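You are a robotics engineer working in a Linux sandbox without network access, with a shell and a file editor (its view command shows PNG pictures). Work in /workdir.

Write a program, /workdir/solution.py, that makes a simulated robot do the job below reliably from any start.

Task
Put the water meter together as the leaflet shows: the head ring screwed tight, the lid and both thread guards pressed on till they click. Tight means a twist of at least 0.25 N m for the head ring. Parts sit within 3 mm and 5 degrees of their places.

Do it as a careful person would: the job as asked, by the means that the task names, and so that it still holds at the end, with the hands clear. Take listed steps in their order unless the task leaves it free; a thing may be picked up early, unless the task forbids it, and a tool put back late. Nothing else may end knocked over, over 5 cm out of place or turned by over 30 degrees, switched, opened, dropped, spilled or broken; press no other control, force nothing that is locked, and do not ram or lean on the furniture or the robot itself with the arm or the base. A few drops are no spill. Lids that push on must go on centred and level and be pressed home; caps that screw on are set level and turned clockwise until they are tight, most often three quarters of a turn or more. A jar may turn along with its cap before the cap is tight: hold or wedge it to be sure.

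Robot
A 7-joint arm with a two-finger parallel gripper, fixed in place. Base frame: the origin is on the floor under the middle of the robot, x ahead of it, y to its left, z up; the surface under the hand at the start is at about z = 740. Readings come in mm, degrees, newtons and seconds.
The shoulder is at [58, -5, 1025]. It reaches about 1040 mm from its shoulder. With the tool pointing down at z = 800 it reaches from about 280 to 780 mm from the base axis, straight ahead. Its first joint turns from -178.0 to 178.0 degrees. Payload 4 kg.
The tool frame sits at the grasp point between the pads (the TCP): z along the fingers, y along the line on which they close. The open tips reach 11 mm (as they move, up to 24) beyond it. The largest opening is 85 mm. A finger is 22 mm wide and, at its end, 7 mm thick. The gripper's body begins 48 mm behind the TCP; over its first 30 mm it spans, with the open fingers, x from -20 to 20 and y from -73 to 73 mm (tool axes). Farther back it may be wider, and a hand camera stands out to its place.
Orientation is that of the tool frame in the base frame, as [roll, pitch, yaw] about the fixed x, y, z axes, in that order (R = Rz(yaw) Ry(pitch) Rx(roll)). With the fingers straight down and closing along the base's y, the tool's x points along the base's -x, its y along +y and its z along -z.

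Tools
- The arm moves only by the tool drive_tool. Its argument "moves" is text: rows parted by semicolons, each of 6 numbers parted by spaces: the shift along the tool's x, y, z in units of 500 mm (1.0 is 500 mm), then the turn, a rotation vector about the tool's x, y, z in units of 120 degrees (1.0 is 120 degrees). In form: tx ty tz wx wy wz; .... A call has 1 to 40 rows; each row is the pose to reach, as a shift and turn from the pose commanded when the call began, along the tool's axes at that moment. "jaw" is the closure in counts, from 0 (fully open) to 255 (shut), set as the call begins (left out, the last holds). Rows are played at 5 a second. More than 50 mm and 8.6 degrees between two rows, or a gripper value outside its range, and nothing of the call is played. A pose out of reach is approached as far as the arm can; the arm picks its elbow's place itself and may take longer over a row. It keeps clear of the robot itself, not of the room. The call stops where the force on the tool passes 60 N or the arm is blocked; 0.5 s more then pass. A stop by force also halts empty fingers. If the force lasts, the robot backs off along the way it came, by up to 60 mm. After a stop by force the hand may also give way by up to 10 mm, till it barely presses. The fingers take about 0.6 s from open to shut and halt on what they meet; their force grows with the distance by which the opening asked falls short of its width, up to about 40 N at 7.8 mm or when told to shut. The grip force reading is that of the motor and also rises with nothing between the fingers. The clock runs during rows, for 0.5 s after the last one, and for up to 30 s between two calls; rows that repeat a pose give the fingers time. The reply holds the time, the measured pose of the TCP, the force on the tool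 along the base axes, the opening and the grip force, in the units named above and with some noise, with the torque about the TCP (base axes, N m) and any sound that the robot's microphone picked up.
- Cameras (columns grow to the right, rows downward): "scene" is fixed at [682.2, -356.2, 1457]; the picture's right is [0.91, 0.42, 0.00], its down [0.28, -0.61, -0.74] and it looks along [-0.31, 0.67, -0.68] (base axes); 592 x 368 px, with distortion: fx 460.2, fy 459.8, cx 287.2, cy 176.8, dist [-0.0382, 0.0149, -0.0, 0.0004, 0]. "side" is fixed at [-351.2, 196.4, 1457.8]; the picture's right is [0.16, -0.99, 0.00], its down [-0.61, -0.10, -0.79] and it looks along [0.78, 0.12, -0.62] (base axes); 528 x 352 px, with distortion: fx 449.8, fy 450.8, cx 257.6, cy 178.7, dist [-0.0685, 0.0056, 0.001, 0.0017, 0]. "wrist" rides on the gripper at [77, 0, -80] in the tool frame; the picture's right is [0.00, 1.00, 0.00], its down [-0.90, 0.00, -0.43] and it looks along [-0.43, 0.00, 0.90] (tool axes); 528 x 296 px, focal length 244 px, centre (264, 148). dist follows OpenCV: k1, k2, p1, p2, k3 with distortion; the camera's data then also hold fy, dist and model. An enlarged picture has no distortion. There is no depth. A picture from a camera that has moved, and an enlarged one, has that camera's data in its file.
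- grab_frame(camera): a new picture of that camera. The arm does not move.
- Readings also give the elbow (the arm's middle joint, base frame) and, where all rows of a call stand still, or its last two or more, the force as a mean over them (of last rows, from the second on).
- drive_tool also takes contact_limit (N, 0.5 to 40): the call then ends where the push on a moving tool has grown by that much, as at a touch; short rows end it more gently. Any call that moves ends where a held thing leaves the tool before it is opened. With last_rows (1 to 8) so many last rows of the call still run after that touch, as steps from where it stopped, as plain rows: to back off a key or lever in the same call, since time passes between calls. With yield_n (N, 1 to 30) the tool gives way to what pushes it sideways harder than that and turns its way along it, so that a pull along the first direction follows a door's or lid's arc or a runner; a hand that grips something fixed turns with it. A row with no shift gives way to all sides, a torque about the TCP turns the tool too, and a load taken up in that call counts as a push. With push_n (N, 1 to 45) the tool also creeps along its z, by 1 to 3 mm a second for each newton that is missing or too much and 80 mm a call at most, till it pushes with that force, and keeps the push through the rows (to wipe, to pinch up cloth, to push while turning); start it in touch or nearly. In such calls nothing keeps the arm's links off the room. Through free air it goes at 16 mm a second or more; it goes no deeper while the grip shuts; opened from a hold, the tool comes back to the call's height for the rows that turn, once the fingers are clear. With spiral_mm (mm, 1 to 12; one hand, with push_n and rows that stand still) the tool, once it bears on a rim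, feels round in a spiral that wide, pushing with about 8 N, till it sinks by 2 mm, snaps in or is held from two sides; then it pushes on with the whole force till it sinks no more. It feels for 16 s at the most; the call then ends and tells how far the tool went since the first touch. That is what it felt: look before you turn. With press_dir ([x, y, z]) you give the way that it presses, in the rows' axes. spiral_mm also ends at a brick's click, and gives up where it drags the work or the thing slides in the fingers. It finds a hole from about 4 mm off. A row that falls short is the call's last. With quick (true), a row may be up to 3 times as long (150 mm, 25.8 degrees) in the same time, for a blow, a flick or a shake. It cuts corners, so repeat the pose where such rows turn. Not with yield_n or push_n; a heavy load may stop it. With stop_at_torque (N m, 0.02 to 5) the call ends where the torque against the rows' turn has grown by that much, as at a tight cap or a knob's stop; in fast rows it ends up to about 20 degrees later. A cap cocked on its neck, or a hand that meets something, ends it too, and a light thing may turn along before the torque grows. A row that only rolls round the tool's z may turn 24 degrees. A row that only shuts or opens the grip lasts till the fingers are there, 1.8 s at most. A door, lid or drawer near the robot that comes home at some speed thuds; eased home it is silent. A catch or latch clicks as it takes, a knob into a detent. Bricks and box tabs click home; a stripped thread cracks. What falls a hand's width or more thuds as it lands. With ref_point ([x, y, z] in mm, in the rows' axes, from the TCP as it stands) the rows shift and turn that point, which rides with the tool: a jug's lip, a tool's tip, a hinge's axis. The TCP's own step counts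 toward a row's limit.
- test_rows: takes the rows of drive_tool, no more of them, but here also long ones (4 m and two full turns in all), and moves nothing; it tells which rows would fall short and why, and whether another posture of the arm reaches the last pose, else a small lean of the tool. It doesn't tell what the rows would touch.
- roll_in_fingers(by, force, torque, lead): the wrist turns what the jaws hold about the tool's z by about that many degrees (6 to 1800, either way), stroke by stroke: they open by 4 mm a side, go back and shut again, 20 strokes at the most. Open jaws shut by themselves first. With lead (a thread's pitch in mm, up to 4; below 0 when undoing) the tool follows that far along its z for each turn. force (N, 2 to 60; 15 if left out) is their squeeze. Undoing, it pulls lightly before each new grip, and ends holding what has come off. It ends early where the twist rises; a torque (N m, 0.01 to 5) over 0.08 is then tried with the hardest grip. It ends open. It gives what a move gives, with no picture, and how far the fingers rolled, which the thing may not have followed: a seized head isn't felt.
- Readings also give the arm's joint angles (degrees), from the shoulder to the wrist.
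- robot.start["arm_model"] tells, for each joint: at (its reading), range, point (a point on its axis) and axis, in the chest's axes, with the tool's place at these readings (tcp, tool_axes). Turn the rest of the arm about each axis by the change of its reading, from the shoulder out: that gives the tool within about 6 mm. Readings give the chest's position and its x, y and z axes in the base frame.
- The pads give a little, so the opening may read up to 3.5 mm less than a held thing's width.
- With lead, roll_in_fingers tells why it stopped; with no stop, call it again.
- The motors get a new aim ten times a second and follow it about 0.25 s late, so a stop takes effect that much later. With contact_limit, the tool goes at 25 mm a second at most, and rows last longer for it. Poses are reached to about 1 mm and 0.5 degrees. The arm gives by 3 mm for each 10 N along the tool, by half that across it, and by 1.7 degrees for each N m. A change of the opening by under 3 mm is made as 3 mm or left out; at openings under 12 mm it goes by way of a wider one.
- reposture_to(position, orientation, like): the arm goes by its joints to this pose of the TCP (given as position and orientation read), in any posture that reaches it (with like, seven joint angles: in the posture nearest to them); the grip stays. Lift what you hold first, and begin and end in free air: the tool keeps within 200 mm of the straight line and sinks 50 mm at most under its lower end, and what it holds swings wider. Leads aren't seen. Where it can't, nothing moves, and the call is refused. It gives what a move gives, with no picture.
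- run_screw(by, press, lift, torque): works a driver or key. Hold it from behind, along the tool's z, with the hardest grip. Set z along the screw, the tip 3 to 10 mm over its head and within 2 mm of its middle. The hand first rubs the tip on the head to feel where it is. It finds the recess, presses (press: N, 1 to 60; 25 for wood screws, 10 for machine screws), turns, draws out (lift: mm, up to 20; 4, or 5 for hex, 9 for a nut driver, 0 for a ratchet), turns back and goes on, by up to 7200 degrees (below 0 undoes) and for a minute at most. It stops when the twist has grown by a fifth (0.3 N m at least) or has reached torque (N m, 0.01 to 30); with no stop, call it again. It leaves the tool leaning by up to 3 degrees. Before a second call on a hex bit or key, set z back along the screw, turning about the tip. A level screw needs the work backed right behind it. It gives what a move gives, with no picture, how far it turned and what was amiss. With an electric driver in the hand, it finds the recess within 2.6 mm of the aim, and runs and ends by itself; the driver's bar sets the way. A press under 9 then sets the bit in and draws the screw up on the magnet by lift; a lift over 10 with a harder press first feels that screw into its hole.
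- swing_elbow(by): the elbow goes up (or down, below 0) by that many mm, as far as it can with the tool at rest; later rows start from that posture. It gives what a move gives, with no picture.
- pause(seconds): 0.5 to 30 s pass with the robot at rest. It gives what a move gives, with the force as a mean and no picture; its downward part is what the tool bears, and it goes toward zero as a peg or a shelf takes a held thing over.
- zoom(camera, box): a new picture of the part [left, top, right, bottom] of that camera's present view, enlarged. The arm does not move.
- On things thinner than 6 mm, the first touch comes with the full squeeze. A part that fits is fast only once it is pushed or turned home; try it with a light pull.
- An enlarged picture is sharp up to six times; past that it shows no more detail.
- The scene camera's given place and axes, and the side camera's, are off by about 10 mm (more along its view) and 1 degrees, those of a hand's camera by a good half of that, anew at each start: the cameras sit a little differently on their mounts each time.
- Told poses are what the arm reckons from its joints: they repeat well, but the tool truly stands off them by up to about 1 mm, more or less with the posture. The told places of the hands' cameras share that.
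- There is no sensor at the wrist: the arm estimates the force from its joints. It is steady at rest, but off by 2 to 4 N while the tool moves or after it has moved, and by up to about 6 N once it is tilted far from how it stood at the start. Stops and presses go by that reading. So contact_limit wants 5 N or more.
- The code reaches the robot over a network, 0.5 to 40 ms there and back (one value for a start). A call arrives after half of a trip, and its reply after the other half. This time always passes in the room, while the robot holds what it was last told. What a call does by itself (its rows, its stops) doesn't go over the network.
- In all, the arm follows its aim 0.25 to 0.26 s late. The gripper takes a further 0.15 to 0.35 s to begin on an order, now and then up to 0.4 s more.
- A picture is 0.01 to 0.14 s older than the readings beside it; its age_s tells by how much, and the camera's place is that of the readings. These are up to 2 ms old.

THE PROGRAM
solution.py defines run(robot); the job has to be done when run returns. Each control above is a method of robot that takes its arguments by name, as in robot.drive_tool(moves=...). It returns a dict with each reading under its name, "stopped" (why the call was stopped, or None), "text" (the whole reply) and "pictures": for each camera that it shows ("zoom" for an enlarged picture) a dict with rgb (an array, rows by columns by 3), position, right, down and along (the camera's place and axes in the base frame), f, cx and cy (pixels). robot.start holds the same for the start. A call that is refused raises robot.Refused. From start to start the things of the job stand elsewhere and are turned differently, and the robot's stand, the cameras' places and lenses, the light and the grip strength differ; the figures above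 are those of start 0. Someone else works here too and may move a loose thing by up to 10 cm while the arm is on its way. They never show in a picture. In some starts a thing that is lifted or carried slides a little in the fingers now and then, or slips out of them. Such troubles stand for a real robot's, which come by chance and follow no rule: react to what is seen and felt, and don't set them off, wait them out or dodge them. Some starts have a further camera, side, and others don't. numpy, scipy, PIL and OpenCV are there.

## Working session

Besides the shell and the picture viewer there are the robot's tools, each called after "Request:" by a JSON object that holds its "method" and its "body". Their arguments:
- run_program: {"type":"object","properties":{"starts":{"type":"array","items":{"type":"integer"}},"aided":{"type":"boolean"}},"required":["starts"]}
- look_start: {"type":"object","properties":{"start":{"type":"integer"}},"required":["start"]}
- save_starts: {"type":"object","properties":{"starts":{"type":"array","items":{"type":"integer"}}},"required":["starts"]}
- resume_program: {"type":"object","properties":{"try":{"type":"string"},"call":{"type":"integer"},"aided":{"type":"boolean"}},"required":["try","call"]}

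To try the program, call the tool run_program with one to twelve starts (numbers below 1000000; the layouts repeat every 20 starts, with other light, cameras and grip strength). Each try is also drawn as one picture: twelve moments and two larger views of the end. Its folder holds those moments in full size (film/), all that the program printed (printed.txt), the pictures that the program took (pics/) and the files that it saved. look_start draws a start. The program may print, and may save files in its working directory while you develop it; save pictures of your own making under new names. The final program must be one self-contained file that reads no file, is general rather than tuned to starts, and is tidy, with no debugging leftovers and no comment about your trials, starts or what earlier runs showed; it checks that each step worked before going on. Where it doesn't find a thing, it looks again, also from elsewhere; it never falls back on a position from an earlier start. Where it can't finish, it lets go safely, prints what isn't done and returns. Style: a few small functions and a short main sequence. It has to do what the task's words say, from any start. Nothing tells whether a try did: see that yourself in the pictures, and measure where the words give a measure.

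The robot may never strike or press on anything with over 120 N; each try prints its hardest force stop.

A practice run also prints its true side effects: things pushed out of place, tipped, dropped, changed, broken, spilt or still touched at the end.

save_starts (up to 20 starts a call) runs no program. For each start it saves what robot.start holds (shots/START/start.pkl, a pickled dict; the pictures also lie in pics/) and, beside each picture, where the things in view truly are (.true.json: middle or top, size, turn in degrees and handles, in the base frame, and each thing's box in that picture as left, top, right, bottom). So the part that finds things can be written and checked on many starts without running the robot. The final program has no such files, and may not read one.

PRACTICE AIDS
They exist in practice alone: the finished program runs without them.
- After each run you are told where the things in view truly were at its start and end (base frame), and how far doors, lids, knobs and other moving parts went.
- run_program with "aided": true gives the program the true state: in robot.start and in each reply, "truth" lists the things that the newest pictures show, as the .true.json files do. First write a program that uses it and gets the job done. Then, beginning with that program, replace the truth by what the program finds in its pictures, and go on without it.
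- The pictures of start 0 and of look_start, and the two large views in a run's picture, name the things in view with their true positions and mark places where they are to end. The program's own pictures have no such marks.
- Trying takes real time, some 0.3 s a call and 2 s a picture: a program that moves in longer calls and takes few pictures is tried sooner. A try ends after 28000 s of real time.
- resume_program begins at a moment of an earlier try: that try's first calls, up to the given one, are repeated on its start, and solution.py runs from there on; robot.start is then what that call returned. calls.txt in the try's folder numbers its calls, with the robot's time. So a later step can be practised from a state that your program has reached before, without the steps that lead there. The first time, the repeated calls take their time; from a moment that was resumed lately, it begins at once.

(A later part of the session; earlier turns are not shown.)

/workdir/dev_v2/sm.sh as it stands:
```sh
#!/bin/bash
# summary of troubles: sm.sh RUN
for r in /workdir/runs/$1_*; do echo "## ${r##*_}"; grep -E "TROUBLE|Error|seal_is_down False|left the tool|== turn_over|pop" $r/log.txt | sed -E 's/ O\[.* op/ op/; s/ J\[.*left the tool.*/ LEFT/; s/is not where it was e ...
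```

```bash
cd /workdir/dev; cat p5_parts.py p6_bench.py
```

```text
# ---------------------------------------------------------------- the parts

@dataclass(eq=False)
class Part:
    name: str
    colour: str
    shape: Round
    radius: float  # at its widest
    width: float  # between the fingers
    grip: float  # height of the fingertips over its foot
    seat: float  # height of its foot over the table once it is fitted
    entry: float  # how far short of its seat it first meets the meter
    slack: float = 2.5  # how far short of its seat it may stop before it is screwed or pressed
    squeeze: float = 3.0
    pitch: int = 0  # of the hand that holds it; below 0 the hand leans back
    falls: tuple = (-90, -180)  # how far it may lie tipped about its y after a fall

    def middle(self, pose):
        return placed(self.shape.height / 2 * Z, pose)

    def resting(self, place, heading, tip=0):
        """Its pose, tipped by an angle, with the middle over a place and the lowest point level with it."""
        axes = turn(heading * Z) @ turn(tip * Y)
        foot = place - self.middle((np.zeros(3), axes))
        return at_height(foot, place[2] - (self.shape.hull @ axes[2]).min()), axes


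SIEVE = Part('sieve basket', 'black', Round([(21, 0), (21, 25)], 19), 21, 42, 17.5, 52, 17)
CUP = Part('measuring cup', 'white', Round([(18, 0), (18, 31)], 16), 18, 36, 23.5, 55, 22)
IMPELLER = Part('impeller', 'orange', Impeller(), 14.5, 12, 33, 58, 28, falls=(-90,))
PLATE = Part('bearing plate', 'green', Round([(15, 0), (15, 4), (20, 4), (20, 14)], 6.5, 6.5),
             20, 40, 4, 82, 23, falls=(-180,))
REGISTER = Part('dial register', 'white', Round([(20.5, 0), (20.5, 23), (19.5, 24)], socket=8),
                20.5, 41, 6, 96, 9)
SEAL = Part('seal ring', 'red', Round([(28.5, 0), (28.5, 5)], 24.7), 28.5, 6, -3, FLANGE_Z, 64,
            squeeze=6, falls=())
HEAD = Part('head ring', 'gold', Round([(28.5, 0), (28.5, 21.5), (25, 26), (25, 61.7), (24.2, 63)], 16.7, 25),
            28.5, 50, 30, 61, 59, slack=10, squeeze=9, falls=(-95,))
LID = Part('dial lid', 'blue', Round([(28, 0), (28, 10), (26.3, 12)], socket=25.9), 28, 56, 2, 117, 7,
           slack=4, falls=(-180,))
GUARD = Part('thread guard', 'yellow', Guard(), 18, 33, 5, PIPE_Z - 16.5, 14.5,
             slack=12, squeeze=9, pitch=-15, falls=(-90,))
GUARDS = GUARD, replace(GUARD, name='second thread guard')
PARTS = SIEVE, CUP, IMPELLER, PLATE, REGISTER, SEAL, HEAD, LID, *GUARDS
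KNOB = Round(IMPELLER.shape.outline[-3:])
SHAFT = Round([(3.6, 23), (3.6, 32), *KNOB.outline])  # what looks the same however a fallen impeller has rolled
ATTEMPTS = 10
TIGHT = 0.38  # N m, with a margin over the 0.25 that the head ring needs
SEAL_REST = 10.0  # the height of the wooden rest on which the seal is laid out


def spot(view, part, middle, half, least):
    """Places where a patch of the part's colour and size lies on the table, the best first."""
    heights = [SEAL_REST] if part is SEAL else np.array([0.1, 0.5, 0.9]) * part.shape.height
    plans = [Plan(view, at_height(middle, TABLE + height), half, 2.0) for height in heights]
    colour, table = ([plan.draw(mask) for plan in plans] for mask in map(view.mask, (part.colour, 'table')))
    plan = plans[0]
    out = np.hypot(*plan.offsets(part.radius + 22)) - part.radius
    patch, around = out < -1, (out > 8) & (out < 22)
    if part is SEAL:
        patch, around = abs(out + 2) < 3, around | (out < -9)
    score = plan.mean(np.mean(colour, axis=0), patch) - 2 * plan.mean(np.min(colour, axis=0), around)
    score *= np.minimum(plan.mean(np.mean(table, axis=0), around) / 0.5, 1)
    return [at_height(plan.points[cell], TABLE) for cell in plan.peaks(cv2.GaussianBlur(score, (0, 0), 1.5), least)]


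def looks_like(view, part, pose):
    """Whether the part has the right colour; only the register's top has a dark counter."""
    shape = part.shape
    rim = circle((shape.outline[-1, 0] + shape.hole) / 2 if shape.hole else 5, shape.height)[0]
    if part is REGISTER:
        face = np.vstack([circle(r, shape.height)[0] for r in (4, 7, 10, 13)])
        light = view.sample(view.smooth[..., 1], placed(face, pose))
        facing = unit(view.pose()[0] - pose[0]) @ pose[1][:, 2] > 0.4
        if facing and np.percentile(light, 6) > 0.8 * np.median(light):
            return False
        rim = circle(17, shape.height)[0]
    if part is HEAD:
        rim = np.vstack([circle(23, z)[0] for z in (10, 30, 50)])
    if tilt(pose) > 30:
        rim = np.vstack([circle(0.3 * part.radius, z)[0] for z in np.linspace(0, shape.height, 5)])
    return view.sample(view.mask(part.colour), placed(rim, pose)).mean() > 0.3


def right_end(view, part, pose):
    """1 if the end that faces the camera is as plain as it should be, -1 if not, 0 if that can't be told."""
    facing = unit(view.pose()[0] - part.middle(pose)) @ pose[1][:, 2]
    if part not in (SIEVE, CUP, REGISTER, LID) or abs(facing) < 0.35:
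        return 0
    rings = [view.sample(view.smooth.sum(axis=2), placed(circle(radius, part.shape.height * (facing > 0))[0], pose))
             for radius in part.radius * np.array([0.5, 0.62, 0.74, 0.86, 0.945])]
    dark, usual, light = np.percentile(rings[:-1], [4, 50, 96])
    rim = abs(np.median(rings[-1]) - usual) * (part is CUP)
    plain = (usual - dark) + (light - usual) / 2 + rim < 0.16 * usual
    return 1 if plain == ((facing > 0) == (part is LID)) else -1


def shape_in(part, pose):
    return SHAFT if part is IMPELLER and tilt(pose) > 15 else part.shape


def zoom_on(eye, part, middle, margin):
    return eye.zoom(middle, np.hypot(part.radius, part.shape.height / 2) + margin)


def recognise(view, part, guesses, coloured=True):
    """The best fit among (shape, pose, freedom) guesses; it must show its edges, and its colour if asked."""
    fits = good_fits(view, guesses, 0.5 if coloured and part is not SEAL else 0.4)
    return best([(score + 15 * right_end(view, part, pose), pose) for score, pose in fits
                 if not coloured or looks_like(view, part, pose)], f'the {part.name} is not where it was expected')


def measure(eye, part, guess, freedom):
    """Fit the part in an enlarged picture."""
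    view = zoom_on(eye, part, part.middle(guess), max(freedom[:3]) + 4)
    return recognise(view, part, [(shape_in(part, guess), guess, freedom)], coloured=False)


def freedom_of(part, pose, slide, spin, leaning):
    """How a part can slide on the table, and spin where that shows; a leaning one can also rise and tilt."""
    turns = np.maximum(abs(pose[1][2]), leaning) * [1, 1, bool(shape_in(part, pose).period)]
    return np.r_[slide, slide, slide / 2 if leaning else 0.6, spin * turns]


def stable_guesses(part, place, fallen):
    """The ways a part can stand on the table, and the ways it can lie there if it may have fallen."""
    if part is SEAL:
        return [(part.shape, (place + 6 * Z, np.eye(3)), [8, 8, 8, 0, 0, 0])]
    poses = [part.resting(place, heading) for heading in np.arange(0, part.shape.period or 1, 26)]
    for tip in part.falls * fallen:
        headings = range(0, 1 if tip == -180 else 45 if part in GUARDS else 360, 24)
        poses += [moved(part.resting(place, heading, tip), [0, 0, shift, 0, 0, 0])
                  for heading, shift in product(headings, (0, 11) if part is IMPELLER else (0,))]
    return [(shape_in(part, pose), pose, freedom_of(part, pose, 11, 14, False)) for pose in poses]


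def leaning_guesses(part, place, farthest):
    """The ways a part can lean on something, tipped by up to this angle."""
    poses = []
    for tip in np.arange(0, min(farthest, 90 if part in (SEAL, *GUARDS) else 180) + 1, 22.5):
        count = 15 if part in GUARDS else 1 + int(14 * np.sin(np.radians(tip)))
        poses += [part.resting(place, heading, -tip) for heading in np.arange(count) * 360 / count]
    return [(shape_in(part, pose), pose, freedom_of(part, pose, 11, 12, True)) for pose in poses]


def measure_loose(eye, part, place, fallen=False):
    """The pose of a part that stands near this place on the table, or may have fallen there."""
    place = at_height(place, TABLE)
    view = zoom_on(eye, part, place + part.shape.height / 2 * Z, 16)
    guesses = stable_guesses(part, place, fallen)
    return recognise(view, part, guesses + (leaning_guesses(part, place + 2 * Z, 180) if fallen else []))


def rest_direction(eye, pos):
    """The compass direction of the wooden rest under the seal, or None if there is none."""
    view = eye.zoom(pos, 45)
    bar = np.array([[x, y, 3] for x in range(-20, 21, 4) for y in (-4, 0, 4)], float)
    wood = view.mask('wood')
    shares = {angle: view.sample(wood, placed(bar, (pos, turn(angle * Z)))).mean()
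              for angle in range(0, 180, 3)}
    doubled = [2 * angle for angle, share in shares.items() if share > max(0.4, max(shares.values()) - 0.1)]
    return bearing(sum(map(compass, doubled))) / 2 if doubled else None


def mouth_contrast(eye, pose):
    """How plainly a bore shows in the -x end of a guard."""
    view = eye.zoom(pose[0] + 16 * Z, 28)
    end = moved(pose, [-9.5, 0, 16.5, 0, 90, 0])
    rings = [view.sample(view.smooth.sum(axis=2), placed(circle(r, 0)[0], end)) for r in (11.5, 14.8)]
    return float(np.mean(abs(rings[0] - rings[1])))


# ---------------------------------------------------------------- the bench

LEAFLET_WIDTH = 420.0


def hand_points(opening):
    """Points on the outside of the fingers, the camera, the gripper's box and the wrist, in the tool frame."""
    finger = (11, 0, 0), (11, 7, 0), (11, 14, 10), (14, 14, 35), (14, 32, 42), (19, 32, 65)
    points = [(way * x, side * (opening / 2 + y), tip_length(opening) - back)
              for x, y, back in finger for side in (1, -1) for way in (1, 0, -1)]
    points += [(x, y, z) for x, z in ((100, -78), (68, -70), (-59, -87), (-34, -87)) for y in (-30, 0, 30)]
    return np.vstack([points] + [circle(55, z, 8)[0] for z in (-140, -195, -250, -310)])


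def grasp_of(part, pitch=0, side=0, foot=0):
    """The part's pose in the tool frame; the seal is taken by its wall, on one side."""
    axes = tool_axes(0) @ turn(pitch * Y)
    lowest = 0.8 + 11 * abs(np.sin(np.radians(pitch))) - foot
    tips = max(part.grip, lowest) * Z + side * 25.2 * Y
    return tip_length(part.width) * Z - tips @ axes, axes.T


def fallen_grasp(part, pose, heading, pitch):
    """The grasp that has the low corner of each pad just under the middle of a fallen part's side."""
    axes = tool_axes(heading) @ turn(pitch * Y)
    corner = np.array([-11 * pitch / 45, 0, tip_length(part.width)])
    side = placed((part.grip + part.shape.height) / 2 * Z, pose)
    lowest = TABLE + 1 + 11 * abs(axes[2, 0]) + corner[0] * axes[2, 0]
    return relative(pose, (at_height(side, max(side[2] - 8, lowest)) - axes @ corner, axes))


def spot_leaflet(view, middle, back):
    """The ends of the straight edge on which the white sheet stands."""
    plan = Plan(view, middle + 150 * back, 360, 3.0)
    paper = cv2.morphologyEx(np.uint8(plan.draw(view.mask('paper')) > 0.5), cv2.MORPH_OPEN, np.ones((5, 5)))
    border = (cv2.dilate(paper, np.ones((3, 3))) > paper) & (plan.draw(view.mask('table')) > 0.3)
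    points = plan.points[border]
    best = points[:0]
    for angle in range(-45, 46):
        near = abs(((points - middle) @ turn(angle * Z) @ back)[:, None] - np.arange(80, 260, 2)) < 3
        near = near[:, near.sum(axis=0).argmax()]
        if near.sum() > len(best):
            best, along = points[near], turn((angle - 90) * Z) @ back
    if len(best) < 70:
        raise Trouble('the leaflet was not found')
    order = np.argsort(best @ along)
    runs = np.split(best[order], np.nonzero(np.diff(best[order] @ along) > 80)[0] + 1)
    ends = max(runs, key=len)[[0, -1]]
    unseen = max(LEAFLET_WIDTH - length(ends[1] - ends[0]), 0)
    return (ends.mean(axis=0), turn(bearing(along) * Z)), LEAFLET_WIDTH + unseen


class Bench:
    """What is known of the housing, the loose parts and the leaflet, and safe ways between them."""

    def __init__(self, hand):
        self.hand, self.eye = hand, Eye(hand)
        self.housing = find_housing(self.eye)
        self.top = TABLE + RIM_Z  # of the meter as built so far
        self.places = {}  # the pose of each loose part
        self.balked = np.zeros(3)  # where a stray part lies that has not been gripped since it was found
        self.fixtures = []  # upright cylinders to keep clear of, as x, y, top and radius
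        for steps, height, radius in (((35, 60), 55, 18), ((20,), 8, 47)):
            self.note_fixture(self.housing, steps, height, radius)
        pos, axes = self.housing
        self.back = axes[:, 1] * np.sign(axes[:, 1] @ (pos - SHOULDER))
        self.leaflet, self.leaflet_width = (pos + 130 * self.back, turn((bearing(self.back) - 90) * Z)), 500
        with suppress(Trouble):
            self.leaflet, self.leaflet_width = spot_leaflet(self.look_down(pos + 110 * self.back), pos, self.back)

    def note_fixture(self, pose, steps, height, radius):
        for step, side in product(steps, (X, -X)):
            self.fixtures.append([*placed(step * side, pose)[:2], TABLE + height, radius])

    def room(self, points, part):
        """How near these points come to anything on the table but this part."""
        things = [[*self.housing[0][:2], self.top, 29]] + self.fixtures
        for other, pose in self.places.items():
            if other is not part:
                hull, middle = placed(other.shape.hull, pose), other.middle(pose)
                things.append([*middle[:2], hull[:, 2].max(), np.hypot(*(hull - middle)[:, :2].T).max() + 1])
        things = np.array(things)
        aside = np.linalg.norm(points[:, None, :2] - things[:, :2], axis=2) - things[:, 3]
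        x, y, z = ((points - self.leaflet[0]) @ self.leaflet[1]).T
        sheet = np.max([abs(x) - self.leaflet_width / 2, 0.57 * z - 0.82 * y, z - 270], axis=0) - 8
        return min(np.maximum(aside, points[:, 2:] - things[:, 2]).min(), sheet.min())

    def stops(self, pos, axes):
        """The poses to pass on the way to this one: by the front where a place lies beside the leaflet."""
        back, stops = self.leaflet[1][:, 1], []
        if length((pos - self.hand.pos)[:2]) > 120:
            for point, turned in ((self.hand.pos, self.hand.aim), (pos, axes)):
                behind = (point - self.leaflet[0]) @ back
                if behind > 0 and point[2] < TABLE + 290:
                    stops.append((point - back * (behind + 40), turned))
        return stops + [(pos, axes)]

    def move(self, pos, axes):
        """Go up, across and down."""
        hand = self.hand
        safe = max([self.top] + [pose[0][2] + part.shape.height for part, pose in self.places.items()]) + 40
        hand.rise(safe)
        for stop in self.stops(at_height(pos, max(pos[2], safe)), axes):
            hand.travel(*stop)
        if pos[2] < safe:
            hand.go(reachable(pos, axes))

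    def skim(self, part, pos, axes):
        """Take the held part to over this pose, slowly and no higher than the things below require."""
        hand = self.hand
        body = np.vstack([hand_points(part.width), placed(part.shape.hull, hand.grasp)])

        def over(point, turned, z):
            return reachable(at_height(point, z), turned), turned

        def height(point, turned):
            lowest = TABLE + 18 - (body @ turned[2]).min()
            free = (z for z in lowest + np.arange(0, 150, 10)
                    if self.room(placed(body, over(point, turned, z)), part) > 9)
            return next(free, lowest + 150)

        for stop in self.stops(pos, axes):
            path = [(hand.pos, hand.aim)] + hand.route(*stop, speed=16)
            heights, rows = np.array([height(*pose) for pose in path]), np.arange(len(path))
            heights = (heights - 12 * np.maximum(abs(rows - rows[:, None]) - 1, 0)).max(axis=1)
            path = [over(*pose, z) for pose, z in zip(path, heights)]
            hand.go(path[0][0], step=10)
            hand.follow(path[1:])

    def roomiest(self, part, options):
        """Sort (pose, grasp, effort) options by the room for the hand, less the effort."""
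        body, rated = hand_points(part.width + 14), []
        for pose, grasp, effort in options:
            pos, axes = tool_pose(grasp, pose)
            points, high = placed(body, (pos, axes)), pos + 110 * Z
            if points[:, 2].min() > TABLE and in_reach(pos, axes) and in_reach(pos + 25 * Z, axes):
                room = min(self.room(points, part), 15)
                effort += 0.01 * abs(roll_at(pos, heading_and_lean(axes)[0]) - 45)
                effort += 0.3 * length(high - reachable(high, axes))
                rated.append((room + 2 * min(room - 4, 0) - effort, pose, grasp))
        if not rated:
            raise Trouble(f'the {part.name} is out of reach')
        return [option[1:] for option in sorted(rated, key=lambda option: -option[0])]

    def choose_grasp(self, part, spins):
        """The part's pose, spun about its axis, and the grasp for it."""
        pose, options = self.places[part], []
        pitches, sides = range(-30, -4 if part.pitch else 31, 5), (1, -1) if part is SEAL else (0,)
        for spin, pitch, side in product(spins, pitches, sides):
            grasp = grasp_of(part, pitch, side, pose[0][2] - TABLE)
            options.append((moved(pose, [0, 0, 0, 0, 0, spin]), grasp, 0.4 * abs(pitch - part.pitch)))
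        return self.roomiest(part, options)[0]

    def choose_fallen_grasp(self, part):
        """A grasp from which the hand can pitch far forward, with the pose of the part to go with it."""
        options = []
        for roll in range(0, 360, 45 if part in GUARDS else 360):
            pose = nudged(self.places[part], [0, 0, 0, roll, 0, 0], part.shape.height / 2)
            headings = range(0, 360, 15) if tilt(pose) > 150 else [bearing(-pose[1][:, 2])]
            askew = 60 * abs(pose[1][2, 1]) * (part in GUARDS)
            for heading, pitch in product(headings, range(-30 if -90 in part.falls else -45, 31, 5)):
                options.append((pose, fallen_grasp(part, pose, heading, pitch), 0.3 * pitch + askew))
        return self.roomiest(part, options)[0]

    def open_places(self, part, here):
        """Places near here, the handiest first, where the part can stand clear of everything."""
        places = [at_height(here, TABLE) + x * X + y * Y for x, y in product(range(-120, 121, 60), repeat=2)]
        places = [place for place in places if self.room(place + circle(part.radius + 12, 0, 12)[0], part) > 0
                  and ((place - self.housing[0]) @ self.back > -130 or length((place - here)[:2]) < 1)]
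        return sorted(places, key=lambda place: length(place - here) + max(length(place - SHOULDER), 650))

    def choose_rest(self, part):
        """The tool pose that sets the held part down in the open: upright if that can be, else on its side."""
        hand, options = self.hand, []
        up = unit(hand.grasp[1][:, 2] * [1, 0, 1])
        grasp = hand.grasp[0], np.column_stack([np.cross(Y, up), Y, up])
        tips = [*range(0, -46 if -90 in part.falls else -71, -5), -90]
        for rank, place in enumerate(self.open_places(part, part.middle(hand.held()))[:6]):
            for tip, heading, drop in product(tips, range(0, 360, 20), (0, 6, 12)):
                effort = -0.4 * tip + 0.5 * drop + 0.5 * rank
                options.append((part.resting(place + drop * Z, heading, tip), grasp, effort))
        for pose, _ in self.roomiest(part, options)[:150:3]:
            if hand.can_reach(*tool_pose(grasp, pose)):
                return tool_pose(grasp, pose)
        raise Trouble(f'there is no room to set the {part.name} down')

    def choose_push(self, part):
        """The tool pose behind a part, and the stroke, that bring it out into the open."""
        pose, fingers, options = self.places[part], hand_points(0), []
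        middle, hull = part.middle(pose), placed(part.shape.hull, pose)
        for angle, heading in product(range(0, 360, 15), range(0, 360, 30)):
            way, axes = compass(angle), tool_axes(heading)
            behind = ((middle - hull) @ way).max() + 16
            start, stroke = at_height(middle, TABLE + 9 + tip_length(0)) - behind * way, 55 * way
            if in_reach(start, axes) and in_reach(start + stroke, axes):
                room = min(self.room(placed(fingers, (start + share * stroke, axes)), part) for share in (0, 0.5, 1))
                gain = sum(min(self.room(hull + share * stroke, part), 30) for share in (0.3, 0.8))
                options.append((4 * min(room, 4) + gain + 5 * abs(way @ axes[:, 1]), (start, axes, stroke)))
        return best(options, f'the {part.name} is out of reach')

    def look_down(self, point, distance=330, turned=180):
        self.move(*vantage(point, bearing(self.back) + turned, distance, -50))
        return self.eye.look()

    def look_closely(self, part, pose):
        """Measure a fallen part again from near by, facing its top."""
        heading = bearing(-pose[1][:, 2]) if 30 < tilt(pose) < 150 else azimuth(pose[0]) - 120
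        self.move(*vantage(part.middle(pose), heading, 135, -50))
        return measure_loose(self.eye, part, part.middle(pose), fallen=True)

    def note_parts(self, view, parts, fallen):
        """Measure those of these parts that are to be seen in the picture."""
        for part in parts:
            for place in spot(view, part, self.housing[0], 520, 0.18 if fallen else 0.3)[:5]:
                taken = [length((place - other.middle(pose))[:2]) < 25 for other, pose in self.places.items()]
                if part not in self.places and not any(taken) and length(place - self.housing[0]) > 38:
                    with suppress(Trouble):
                        pose = measure_loose(self.eye, part, place, fallen)
                        self.places[part] = self.look_closely(part, pose) if fallen else pose

    def survey(self, parts, lost_at=None):
        """Look for these parts from one place after another until all are found."""
        along, fallen = self.housing[1][:, 0], lost_at is not None
        stops = [(at_height(lost_at, TABLE), 240, turned) for turned in (180, 100)] if fallen else []
        for turned, behind, steps in ((180, -40, (0, 240, -240)), (130, 20, (-260, 0, 260)),
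                                      (-130, -90, (420, 210, 0, -210, -420))):
            stops += [(self.housing[0] + step * along + behind * self.back, 300, turned) for step in steps]
        for stop in stops:
            missing = [part for part in parts if part not in self.places]
            if missing:
                with suppress(Trouble):
                    self.note_parts(self.look_down(*stop), missing, fallen)
```

```bash
cd /workdir/dev; cat p7_steps.py; cat hook.py x_log.py x_5.py
```

```text
# ---------------------------------------------------------------- handling a part

def find_mouth(bench, part):
    """Look at both ends of a guard and note its pose with the open one ahead."""
    pose, ends = bench.places[part], []
    for spin in (0, 180):
        pose = moved(pose, [0, 0, 0, 0, 0, spin])
        bench.move(*vantage(pose[0] + 16 * Z, bearing(pose[1][:, 0]), 100, -15))
        pose = measure(bench.eye, part, pose, freedom_of(part, pose, 4, 10, leaning=tilt(pose) > 0.5))
        ends.append((mouth_contrast(bench.eye, pose), pose))
    bench.places[part] = min(ends, key=lambda end: end[0])[1]


def grips(hand, part):
    return -3.8 < hand.opening - part.width < 2.4 and hand.reply['grasp_force'] > 6


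def check_grip(hand, part):
    if not grips(hand, part):
        raise Trouble(f'the {part.name} is not in the fingers')


def grip(bench, part, pose, grasp):
    """Come down on the part, checking all the way that it is still there, and grip it."""
    hand = bench.hand
    hand.jaws(part.width + (10 if part is SEAL else 14))
    pos, axes = tool_pose(grasp, pose)
    bench.move(pos + 70 * Z, axes)
    for height in (max(part.shape.height - part.grip + 12, 25), 0, None):
        pose = measure(bench.eye, part, pose, freedom_of(part, pose, 4, 6, leaning=tilt(pose) > 0.5))
        if height is not None:
            pos, axes = tool_pose(grasp, pose)
            if hand.go(reachable(pos + height * Z, axes), axes, contact_limit=6):
                raise Trouble(f'the fingers met something at the {part.name}')
    hand.hold(pose)
    hand.grasp[0][1] = grasp[0][1]
    hand.jaws(part.width - part.squeeze)
    check_grip(hand, part)
    bench.balked = np.zeros(3)


def pick_seal(bench):
    """Take the seal by its wall, where that hangs free of the wooden rest."""
    pos, axes = bench.places[SEAL]
    bench.move(*vantage(pos, azimuth(pos) - 90, 150, 30))
    rest = rest_direction(bench.eye, pos) if tilt((pos, axes)) < 5 else None
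    spins = range(0, 360, 10) if rest is None else rest - bearing(axes[:, 0]) + np.array([0, 180])
    grip(bench, SEAL, *bench.choose_grasp(SEAL, spins))
    if rest is not None:
        bench.note_fixture((pos, turn(rest * Z)), (8, 27), SEAL_REST, 11)


def pick(bench, part):
    if part is SEAL:
        return pick_seal(bench)
    if part in GUARDS:
        find_mouth(bench, part)
    spins = [0] if part in GUARDS else np.arange(0, 360, part.shape.period or 10)
    grip(bench, part, *bench.choose_grasp(part, spins))


def release(bench, part, lift=45):
    hand = bench.hand
    bench.places[part], hand.grasp = hand.held(), None
    hand.jaws(part.width + 12)
    hand.shift(lift * Z, step=10)


def set_down(bench, part):
    hand = bench.hand
    pos, axes = bench.choose_rest(part)
    bench.skim(part, pos + 20 * Z, axes)
    if not hand.go(pos + 4 * Z, step=10, contact_limit=6):
        hand.go(pos, step=2, contact_limit=6)
    release(bench, part)


def let_go(bench, part):
    """Empty the hand; a part that is still held is set down first."""
    hand = bench.hand
    with suppress(Trouble):
        if hand.grasp and grips(hand, part):
            set_down(bench, part)
    with suppress(Trouble):
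        if hand.grasp and grips(hand, part):
            hand.go(at_height(hand.pos, TABLE + 25), step=5, contact_limit=6)
    if hand.grasp:
        bench.places[part], hand.grasp = hand.held(), None
    hand.jaws(min(hand.opening + 12, 85))


def see_held(bench, part):
    """Measure how the part sits in the fingers; it may have slid down in them."""
    check_grip(bench.hand, part)
    pose = bench.hand.held()
    freedom = [4, 2, 4, 8, 8, 0] if part is SEAL else [4, 1, 5, 2, 8, 4 * bool(part.shape.period)]
    slides = np.arange(0, part.shape.height - part.grip - 3, 9)
    guesses = [(part.shape, (pose[0] - slide * Z, pose[1]), freedom) for slide in slides]
    view = zoom_on(bench.eye, part, part.middle(pose), 9)
    bench.hand.hold(recognise(view, part, guesses, coloured=False))


def align(bench, part, pose):
    for _ in range(2):
        see_held(bench, part)
        bench.hand.settle(*tool_pose(bench.hand.grasp, pose))


def carry(bench, part, pose):
    """Take the part low over the table, lift it only beside the meter, and look at it before going on."""
    hand = bench.hand
    pos, axes = tool_pose(hand.grasp, pose)
    away = at_height(hand.held()[0] - pose[0], 0)
    bench.skim(part, reachable(pos + away * min(1, 105 / length(away)) * (part not in GUARDS), axes), axes)
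    hand.rise(pos[2])
    see_held(bench, part)
    pos, axes = tool_pose(hand.grasp, pose)
    hand.rise(pos[2])
    hand.go(pos, axes)


def insert(bench, part, seat, way):
    """Feed the held part gently along -way to its seat, trying round about where it catches."""
    hand = bench.hand
    across = np.cross(way, seat[1][:, 1]), seat[1][:, 1]
    for a, b in ((0, 0), (0, 0), (1, 0), (-1, 0), (0, 1), (0, -1)):
        align(bench, part, (seat[0] + (part.entry + 3) * way + a * across[0] + b * across[1], seat[1]))
        hand.shift(-(part.entry + 4.5) * way, step=3, contact_limit=6)
        check_grip(hand, part)
        short = (hand.held()[0] - seat[0]) @ way
        if short < part.slack:
            return
        hand.shift((part.entry + 4 - short) * way, step=5)
    raise Trouble(f'the {part.name} does not go in')


def press(hand, way, most, reach=8):
    """Push along -way, harder step by step, until it clicks; take the load off again."""
    start, rest, asked = hand.pos, hand.force @ way, np.zeros(3)
    while not hand.snaps and hand.force @ way - rest < most and (start - hand.pos) @ way < reach:
        step = np.round(-length(asked) * way - 2.5 * way - asked)
        asked += step
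        if hand.shift(step, step=1.5):
            return
    hand.shift(hand.pos - start - asked, step=4)


# ---------------------------------------------------------------- checking and finding again

def seat_of(bench, part):
    """The pose of the fitted part, and the direction in which it would come off."""
    pos, axes = bench.housing
    if part not in GUARDS:
        return (pos + part.seat * Z, axes), Z
    out = axes[:, 0] * (-1 if part is GUARDS[0] else 1)
    return (pos + part.seat * Z + (PIPE_END - part.entry + 9.5) * out, turn(bearing(-out) * Z)), out


def over_meter(bench, tips, opening, turned=0):
    """The tool pose on the meter's axis with the fingertips at this height over the table."""
    pos, axes = bench.housing
    return pos + (tips + tip_length(opening)) * Z, tool_axes(bearing(axes[:, 0]) + turned)


def look_at_seat(bench, part, turned, margin):
    seat = seat_of(bench, part)[0]
    point = seat[0] + part.shape.height * Z
    distance = max(bench.top + part.shape.height + 30 - point[2], 75)
    bench.move(*vantage(point, bearing(seat[1][:, 0]) + turned, distance))
    bench.hand.jaws(85)
    return zoom_on(bench.eye, part, part.middle(seat) + margin / 2 * Z, margin / 2 + 8)


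def is_seated(bench, part, short, turned):
    """Whether a picture shows the part straight in its place, or up to so far short of it."""
    (pos, axes), way = seat_of(bench, part)
    along = abs(way @ axes)
    freedom = np.r_[2 + along * (short + 1) / 2, np.where(along > 0.5, 20 * (part in GUARDS), 4)]
    shape = part.shape.above(part.entry) if part in (SIEVE, CUP) else KNOB if part is IMPELLER else part.shape
    view = look_at_seat(bench, part, turned, short)
    with suppress(Trouble):
        pose = recognise(view, part, [(shape, (pos + (short - 3) / 2 * way, axes), freedom)])
        return (pose[0] - pos) @ way < short and length(swing(pose[1] @ along, axes @ along)) < 5
    return False


def seal_shows(bench, heights, turned):
    """The largest share of the meter's near side that is red at one of these heights."""
    hand, pos = bench.hand, bench.housing[0]
    bench.move(*over_meter(bench, bench.top - TABLE + 40, 74, turned))
    view = bench.eye.zoom(pos + np.mean(heights) * Z, 40 + np.ptp(heights) / 2)
    ring = np.vstack([circle(r, 0)[0] for r in (26, 28)])
    near = pos + ring[ring @ hand.axes[:, 0] > 14]
    return max(view.sample(view.mask('red'), near + z * Z).mean() for z in heights)


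def is_on(bench, part):
    """Whether the part is on the meter, so that it only remains to make it fast."""
    if part is SEAL:
        return seal_shows(bench, np.arange(FLANGE_Z + 5, 126, 3), 0) > 0.5
    return is_seated(bench, part, max(part.slack, 3), -90 * (part not in GUARDS))


def find_caught(bench, part):
    """Look whether the part is caught on top of the meter."""
    view = look_at_seat(bench, part, 0, part.entry)
    guesses = [guess for height in np.arange(part.seat, part.seat + part.entry + 6, 10)
               for guess in leaning_guesses(part, bench.housing[0] + height * Z, 45)]
    with suppress(Trouble):
        bench.places[part] = recognise(view, part, guesses)


def locate(bench, part):
    last = bench.places.get(part, bench.housing)[0]
    bench.hand.rise(last[2] + part.shape.height + 40)
    bench.places.pop(part, None)
    if part not in (SEAL, *GUARDS) and length((last - bench.housing[0])[:2]) < 60:
        find_caught(bench, part)
    bench.survey([part], lost_at=last)
    if part not in bench.places:
        raise Missing(f'the {part.name} is nowhere to be seen')
    return bench.places[part]


def push_clear(bench, part):
    """Push a part that can't be gripped where it lies out into the open, with the shut fingertips."""
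    hand, (pos, axes, stroke) = bench.hand, bench.choose_push(part)
    bench.balked = np.zeros(3)
    hand.jaws(0)
    bench.move(pos + 60 * Z, axes)
    if not hand.go(pos, contact_limit=6):
        hand.shift(stroke, step=5, contact_limit=8)
        hand.shift(-4 * unit(stroke))
    hand.shift(60 * Z)
    hand.jaws(85)


def find_again(bench, part):
    """Find a part that has gone astray and stand it up; a long one gets there by way of its side."""
    for _ in range(6):
        pose = locate(bench, part)
        middle = part.middle(pose)
        stuck, bench.balked = length(middle - bench.balked) < 8, middle
        if (stuck or part is SEAL and tilt(pose) > 30) and middle[2] < TABLE + 45:
            push_clear(bench, part)
        elif tilt(pose) > 30:
            grip(bench, part, *bench.choose_fallen_grasp(part))
            set_down(bench, part)
        else:
            return
    raise Trouble(f'the {part.name} does not stand up')


# ---------------------------------------------------------------- the steps

def stack(bench, part):
    """Lower a part on to the meter and let it go."""
    seat, way = seat_of(bench, part)
    carry(bench, part, (at_height(seat[0], bench.top + 20), seat[1]))
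    insert(bench, part, seat, way)
    release(bench, part)


def slip_on_seal(bench, part):
    """No finger fits between the seal and the stack, so the seal slides down by itself."""
    hand, (pos, axes) = bench.hand, bench.housing
    carry(bench, part, (at_height(pos, bench.top + 20), axes))
    overhang = max(tip_length(part.width) - hand.grasp[0][2], 0)
    align(bench, part, (at_height(pos, bench.top + overhang + 1.5), axes))
    release(bench, part, 20)


def push_on_guard(bench, part):
    hand, (seat, out) = bench.hand, seat_of(bench, part)
    carry(bench, part, (seat[0] + (part.entry + 8) * out + 10 * Z, seat[1]))
    insert(bench, part, seat, out)
    press(hand, out, 18, reach=(hand.held()[0] - seat[0]) @ out - 1.5)
    if (hand.held()[0] - seat[0]) @ out > 4:
        hand.shift(20 * out, step=3)
        raise Trouble(f'the {part.name} does not go on')
    release(bench, part)


def ease_seal_down(bench):
    """Centre the seal with a light pinch and a half turn, then nudge it down with the tips."""
    hand = bench.hand
    hand.travel(*over_meter(bench, bench.top - TABLE + 15, 74))
    hand.go(*over_meter(bench, FLANGE_Z + 2, 54), contact_limit=6)
    hand.jaws(54)
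    hand.go(*over_meter(bench, FLANGE_Z + 2, 54, -170))
    hand.jaws(70)
    hand.go(*over_meter(bench, 90, 50, -170))
    hand.jaws(50)
    hand.go(*over_meter(bench, FLANGE_Z + 5, 50, -170), step=3, contact_limit=6)
    hand.jaws(74)
    hand.rise(bench.top + 25)


def seat_seal(bench):
    bench.hand.jaws(74)
    for tries_left in range(3, -1, -1):
        if all(seal_shows(bench, [FLANGE_Z + 5], turned) > 0.85 for turned in (-180, 0)):
            return
        if tries_left:
            ease_seal_down(bench)
    raise Trouble('the seal ring is not down on the flange')


def screw_tight(bench):
    """Turn the head ring until a fresh stroke meets the torque almost at once."""
    hand = bench.hand
    hand.jaws(HEAD.width + 16)
    hand.travel(*over_meter(bench, bench.top - TABLE + 15, HEAD.width))
    hand.settle(*over_meter(bench, bench.top - TABLE + 15, HEAD.width))
    hand.go(*over_meter(bench, HEAD.seat + 42, HEAD.width), contact_limit=6)
    for _ in range(5):
        reply = hand.read(hand.robot.roll_in_fingers(by=1440, force=20, torque=TIGHT, lead=2))
        tight = 'torque' in (reply['stopped'] or '') and reply['fingers rolled'] < 200
        if tight:
            break
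    hand.jaws(75)
    hand.shift(45 * Z)
    if not tight:
        raise Trouble('the head ring does not come tight')


def press_home(bench, part, pos, axes, way):
    """Press with the shut fingertips on a place of the part until it clicks."""
    hand = bench.hand
    hand.jaws(0)
    for _ in range(2):
        if not hand.snaps:
            hand.travel(at_height(pos + 8 * way, hand.pos[2]), axes)
            hand.go(pos + 8 * way, contact_limit=6)
            hand.go(pos - 2 * way, step=3, contact_limit=6)
            press(hand, way, 50)
            hand.shift(8 * way)
            hand.shift(35 * Z)
    if not hand.snaps:
        raise Trouble(f'the {part.name} does not click')


def make_fast(bench, part):
    """Ease, screw or press a part home as it needs, and check the result."""
    seat, way = seat_of(bench, part)
    bench.top = max(bench.top, seat[0][2] + part.shape.height)
    if part is SEAL:
        return seat_seal(bench)
    if part is HEAD:
        screw_tight(bench)
    if part is LID:
        press_home(bench, part, *over_meter(bench, bench.top - TABLE + 2, 0), way)
    if part in GUARDS:
        end = seat[0] + (9.5 + 2 + 11) * way + (16.5 - 6 + tip_length(0)) * Z
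        press_home(bench, part, end, tool_axes(bearing(-way)), way)
    if not is_seated(bench, part, 3, 0):
        raise Trouble(f'the {part.name} is not home in its place')


def check_beneath(bench, part):
    """A falling part can knock the one before it off the meter; that one is then fitted again."""
    stacked = [other for other in PARTS[:PARTS.index(part)] if other is not SEAL]
    on_table = length((bench.places[part][0] - bench.housing[0])[:2]) > 35
    if stacked and HEAD not in stacked and on_table and not is_on(bench, stacked[-1]):
        with suppress(Missing):
            persist(bench, stacked[-1])


def fit_part(bench, part, again):
    lost = again or part not in bench.places
    if not (lost and is_on(bench, part)):
        if lost:
            find_again(bench, part)
            check_beneath(bench, part)
        pick(bench, part)
        bench.hand.snaps = 0
        (push_on_guard if part in GUARDS else slip_on_seal if part is SEAL else stack)(bench, part)
    make_fast(bench, part)
    bench.places.pop(part, None)


def persist(bench, part):
    """Fit a part, starting over where something goes wrong."""
    for attempt in range(ATTEMPTS):
        try:
            return fit_part(bench, part, again=attempt > 0)
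        except Trouble as trouble:
            let_go(bench, part)
            if isinstance(trouble, Missing) or attempt == ATTEMPTS - 1:
                raise


def run(robot):
    hand, todo = Hand(robot), list(PARTS)
    try:
        bench = Bench(hand)
        bench.survey(PARTS)
        while todo:
            persist(bench, todo[0])
            todo.pop(0)
    except (Trouble, robot.Refused) as why:
        print(f'Stopped, because {why}. Not fitted: ' + ', '.join(part.name for part in todo))
    hand.rise(TABLE + 220)


# ================================================================ dev hooks
import pickle, time, traceback
np.set_printoptions(precision=2, suppress=True, linewidth=200)
def LOG(*a):
    with open('log.txt','a') as f: print(*a,file=f)
class Spy:
    def __init__(s,robot):
        s.r=robot; s.start=robot.start; s.Refused=robot.Refused; s.n=0; s.last=robot.start; s.pics=[]; s.truth0=[]
    def __getattr__(s,name):
        def call(**kw):
            s.n+=1
            r=getattr(s.r,name)(**kw)
            k={a:b for a,b in kw.items() if a!='moves'}
            if 'position' in r:
                s.last=r
                extra=[l for l in r['text'].split('\n') if l.split(':')[0] not in ('time_s','position','orientation','contact_force','moment','opening','grasp_force','joint angles','elbow','chest position','chest axes',"joints allow a turn about the tool's z of")]
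                LOG(f"  #{s.n} t{r['time_s']} {'' if name=='drive_tool' else name}{k or ''} r{kw.get('moves','').count(';')+1} P{r['position']} O{r['orientation']} F{r['contact_force']} M{r['moment']} op{r['opening']} g{r['grasp_force']} J{[round(j) for j in r['joint angles']]}",*extra)
            else: LOG(f"  #{s.n} {name} {k}",r["text"].replace("\n"," | ") if name=="test_rows" else "")
            if "truth" in r: s.truth=s.truth0=r["truth"]
            for c,p in r.get('pictures',{}).items(): p['n']=s.n; p['truth']=s.truth0; p['hand']=(s.last['position'],s.last['orientation'],s.last['opening'])
            s.pics+=[dict(p) for p in r.get('pictures',{}).values()]
            return r
        return call
_run,_recognise=run,recognise
G={}
def caller(): return '<'.join(f.name for f in traceback.extract_stack()[-3::-1][:5] if f.name not in('w','measure','run','_run','<module>','fit_part','recognise','persist','best'))
_fit=fit
def fit(view,shape,guess,freedom):
    p,e=_fit(view,shape,guess,freedom); G['cand'].append((e.support(p),p,len(e.points),guess)); return p,e
def recognise(view,part,guesses,*a,**k):
    G['cand']=[]; p=None; R=G['robot']
    try:
        p=_recognise(view,part,guesses,*a,**k); return p
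    finally:
        if G['cand']:
            ok=p is not None
            s,p,n,g=max(G['cand'],key=lambda c:(c[1] is p,c[0]))
            R.fits.append((len(R.pics)-1,part.name+' '+caller().split('<')[0]+('' if ok else ' NO'),p))
            T=[t for t in getattr(R,'truth0',[]) if t['name'] in part.name]
            LOG(f"see#{R.n}",'ok' if ok else 'no' if 'note_parts' in caller() else 'NO',part.name,caller(),part.middle(p),'d',(p[0]-g[0])@g[1],'rot',turn_between(g[1],p[1]),'tilt',round(tilt(p),1),'sup',round(s,2),'col',looks_like(view,part,p),*[('T',t['centre'],t['tilt']) for t in T])
def _ti(self,*a):
    Exception.__init__(self,*a)
    if 'note_parts' not in caller(): LOG('TROUBLE',*a,caller())
Trouble.__init__=_ti
def trace(f,show=False):
    def w(*a,**k):
        if not show: LOG('==',f.__name__,*[x.name for x in a if isinstance(x,Part)],'#',G['robot'].n)
        r=f(*a,**k)
        if show: LOG('->',f.__name__,show(r,*a))
        return r
    return w
for n in ('fit_part','find_again','set_down','find_caught','push_clear','ease_seal_down'): globals()[n]=trace(globals()[n])
calibrate=trace(calibrate,lambda r,eye,p:(r[0],round(bearing(r[1][:,0]),2),eye.mount))
spot_leaflet=trace(spot_leaflet,lambda r,*a:(r[0][0],round(bearing(r[0][1][:,0])),round(r[1])))
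mouth_contrast=trace(mouth_contrast,lambda r,*a:round(r,3))
rest_direction=trace(rest_direction,lambda r,*a:r)
seal_shows=trace(seal_shows,lambda r,*a:round(r,2))
is_on=trace(is_on,lambda r,b,p:(p.name,bool(r)))
press=trace(press,lambda r,h,*a:(h.snaps,h.force))
insert=trace(insert,lambda r,b,part,seat,way:(b.hand.held()[0]-seat[0])@seat[1])
def _hp(pos,axes):
    h,l=heading_and_lean(axes); return pos,'head',round(h),'pitch',round(turn_between(tool_axes(h),axes)[1])
Bench.choose_grasp=trace(Bench.choose_grasp,lambda r,*a:_hp(*tool_pose(r[1],r[0])))
Bench.choose_fallen_grasp=trace(Bench.choose_fallen_grasp,lambda r,*a:_hp(*tool_pose(r[1],r[0])))
Bench.choose_rest=trace(Bench.choose_rest,lambda r,b,*a:(_hp(*r),'tip',round(tilt((0,r[1]@b.hand.grasp[1])))))
_bi=Bench.__init__
def bi(s,h): G['bench']=s; _bi(s,h)
Bench.__init__=bi
def run(robot):
    robot=G['robot']=Spy(robot); robot.fits=[]; G['cand']=[]; t=time.time(); c=time.process_time()
    try: _run(robot); LOG('END')
    except Exception: LOG(traceback.format_exc()); print('CRASH')
    b=G['bench']; LOG('real',round(time.time()-t),'cpu',round(time.process_time()-c))
    for p in robot.pics: p['rgb']=cv2.imencode('.png',p['rgb'])[1]
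    pickle.dump(dict(pics=robot.pics,truth=robot.start.get('truth'),housing=getattr(b,'housing',None),mount=b.eye.mount,fits=robot.fits,leaflet=getattr(b,'leaflet',None)),open('data.pkl','wb'))
# stress test: open the fingers somewhere on the last stretch of a carry
_carry=carry; DONE=set(); RNG=[]
def carry(bench,part,pose):
    hand=bench.hand
    if not RNG: RNG.append(np.random.default_rng(int(bench.eye.lens['rgb'].sum())%100000))
    rng=RNG[0]
    if part in DONE or rng.random()>P_DROP: DONE.add(part); return _carry(bench,part,pose)
    DONE.add(part)
    pos, axes = tool_pose(hand.grasp, pose)
    away = at_height(hand.held()[0] - pose[0], 0)
    bench.skim(part, reachable(pos + away * min(1, 105 / length(away)) * (part not in GUARDS), axes), axes)
    s=rng.uniform(-0.3,1)
    if s<0: hand.rise(pos[2]+s/0.3*(pos[2]-hand.pos[2]))
    else: hand.rise(pos[2]); hand.go(hand.pos+(pos-hand.pos)*s)
    LOG('== DROP',part.name,'off',round(length((hand.held()[0]-pose[0])[:2])),'z',round(hand.held()[0][2]-TABLE),'#',G['robot'].n)
    hand.jaws(part.width+12); hand.robot.pause(seconds=1)
    raise Trouble('a part slipped out of the fingers')
P_DROP=0.45
```

```bash
cd /workdir; ls runs | tail -12; cat dev/sm.sh dev/dr.sh dev/lg.sh; grep -n 'J\[' runs/033_start25/log.txt | awk '{for(i=1;i<=NF;i++) if($i ~ /^J\[/){print $1,$2,$i,$(i+1),$(i+2),$(i+3),$(i+4),$(i+5),$(i+6)}}' | awk 'NR%8==0' | cut -c1-70 | tail -70
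```

```text
032_start23
032_start24
032_start26
032_start31
032_start37
032_start38
033_start25
033_start27
033_start28
033_start29
033_start30
033_start32
#!/bin/bash
# summary of troubles: sm.sh RUN
for r in /workdir/runs/$1_*; do echo "## ${r##*_}"; grep -E "^(TROUBLE|== DROP|== ease|== push|== set_down|END)|Error|left the tool|pop" $r/log.txt | grep -v -E "slipped out|is_seated<is_on|find_caught|not the housing" | sed -E 's/ O\[.* op/ op/; s/ J\[.*left the tool.*/ LEFT/; s/is not where it was expected/NOT THERE/; s/TROUBLE the /! /; s/^== //; s/ # [0-9]+$//' | cut -c1-110 | uniq -c | sed -E 's/^ +1 //; s/^ +//' | tr '\n' ';'; echo; done
#!/bin/bash
# what follows each drop
grep -E "^== (DROP|push|find_caught|set_down)|is_on|TROUBLE|^see.*(find_caught|look_closely)" /workdir/runs/$1/log.txt | grep -v "slipped out" | sed -n "/${2:-.}/,\$p" | sed -E 's/ d \[.* tilt/ tilt/; s/array//g; s/measure_loose<//; s/note_parts<survey/sv/; s/<[a-z_<]+//; s/ +/ /g; s/sup 0\./sup ./; s/([0-9])\.[0-9]*([] ,])/\1\2/g; s/ col True//; s/is not where it was expected/NOT THERE/' | cut -c1-135 | head -${3:-20}
#!/bin/bash
# short log: own notes, plus calls with options/sounds.  lg.sh run from-pattern to-pattern width
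r=$(ls -d /workdir/runs/*$1* | head -1)
sed -n "/${2:-.}/,/${3:-^real}/p" $r/log.txt | grep -v -E "^  #[0-9]+ (zoom|grab_frame)|^see#[0-9]+ no " | sed -E "s/ mean force: \[[^]]*\]//" | grep -v -E '^  #[0-9]+ t[0-9.]+  r[0-9]+ P.*J\[[^]]*\]$' | sed -E "s/ O\[[^]]*\]//; s/ J\[[^]]*\]//; s/ M\[[^]]*\]//; s/ col True//; s/\('T', /T/g; s/ rot \[[-0. ]*\] tilt 0.0//; s/\.0([],])/\1/g; s/ t[0-9.]+ / /; s/contact_limit/cl/; s/the force on the tool changed by as much as was asked; the commanded pose now lies on the measured pose/touch/; s/<[a-z_<]+//; s/ +/ /g; s/([0-9]\.[0-9])[0-9]/\1/g" | cut -c1-${4:-200}
14: #14 J[-3, 25, 18, 90, -9, 66, -66]
58: #40 J[-15, 34, -4, 120, 5, 26, 8]
69: #48 J[-38, 29, -36, 106, 22, 52, 81]
89: #60 J[-25, 28, -26, 106, 16, 50, 39]
109: #71 J[-20, 21, -12, 94, 5, 66, 7]
123: #82 J[5, 37, 23, 121, -30, 28, -109]
137: #93 J[-4, 20, -14, 135, 59, 25, 73]
154: #105 J[58, 67, 8, 106, 61, 67, -169]
168: #116 J[-8, 28, -17, 101, 10, 53, -74]
184: #127 J[-34, 33, -33, 98, 22, 55, -8]
205: #140 J[-3, 41, -21, 110, 25, 33, -64]
222: #153 J[-21, 38, -29, 102, -1, 49, -72]
239: #165 J[74, 69, 30, 106, 40, 49, -151]
253: #176 J[-7, 33, -29, 108, 23, 45, 45]
278: #190 J[8, 37, -32, 92, 22, 58, 36]
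292: #201 J[-22, 34, -35, 104, 25, 50, 65]
307: #212 J[-35, 35, -35, 100, 25, 52, 79]
325: #224 J[-7, 33, -19, 124, 24, 26, 19]
340: #235 J[-36, 39, -37, 102, 30, 49, 75]
358: #247 J[9, 31, -22, 127, 26, 27, -3]
372: #258 J[-38, 39, -42, 102, 34, 52, 72]
387: #268 J[-35, 28, -20, 137, 30, 19, 19]
400: #278 J[-46, 33, -49, 106, 31, 55, 73]
416: #287 J[-43, 36, -50, 97, 31, 62, 74]
433: #299 J[-68, 41, -19, 122, -42, 46, -31]
450: #311 J[-113, 89, -55, 128, 23, 17, 98]
463: #322 J[-51, 28, -51, 117, 28, 48, 24]
481: #334 J[-43, 38, -31, 128, 49, 26, 12]
495: #345 J[-47, 44, -57, 99, 41, 61, 65]
508: #354 J[-46, 49, -36, 81, 31, 60, 23]
526: #367 J[-46, 43, -56, 99, 41, 61, 65]
540: #377 J[-73, 36, -53, 103, 33, 59, 63]
557: #389 J[-57, 48, -54, 103, 48, 55, 72]
571: #400 J[-46, 44, -59, 92, 39, 66, 68]
585: #410 J[-27, 37, -47, 96, 31, 61, 20]
599: #421 J[-40, 39, -60, 94, 37, 68, 61]
615: #430 J[-38, 28, -40, 89, 18, 70, -5]
656: #458 J[-15, 39, -48, 79, 29, 73, 14]
673: #470 J[34, 76, -33, 45, 80, 80, 65]
684: #479 J[-33, 66, -61, 110, 114, 8, -44]
701: #491 J[54, 70, 90, 63, 108, -100, -99]
717: #503 J[34, 58, 96, 98, 122, -91, -25]
730: #513 J[34, 60, 93, 100, 120, -88, -24]
738: #521 J[16, 31, 42, 99, 156, -59, -8]
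756: #533 J[-15, 60, 61, 97, 120, -61, -84]
770: #544 J[23, 38, 54, 102, 145, -59, -46]
779: #552 J[23, 37, 55, 100, 146, -61, -46]
791: #561 J[26, 45, 78, 99, 135, -75, -115]
808: #573 J[16, 33, 57, 104, 148, -61, -23]
822: #584 J[35, 48, 80, 100, 135, -76, -114]
838: #595 J[54, 61, 63, 106, 148, -44, -73]
846: #603 J[29, 45, 48, 108, 134, -48, -47]
855: #611 J[33, 42, 52, 107, 139, -52, -51]
870: #622 J[55, 58, 114, 129, 129, -87, -102]
887: #634 J[60, 62, 78, 136, 112, -49, -34]
901: #644 J[12, 80, 83, 72, 116, -89, -101]
913: #652 J[19, 79, 119, 92, 105, -117, -175]
929: #660 J[19, 79, 119, 95, 105, -117, -176]
```

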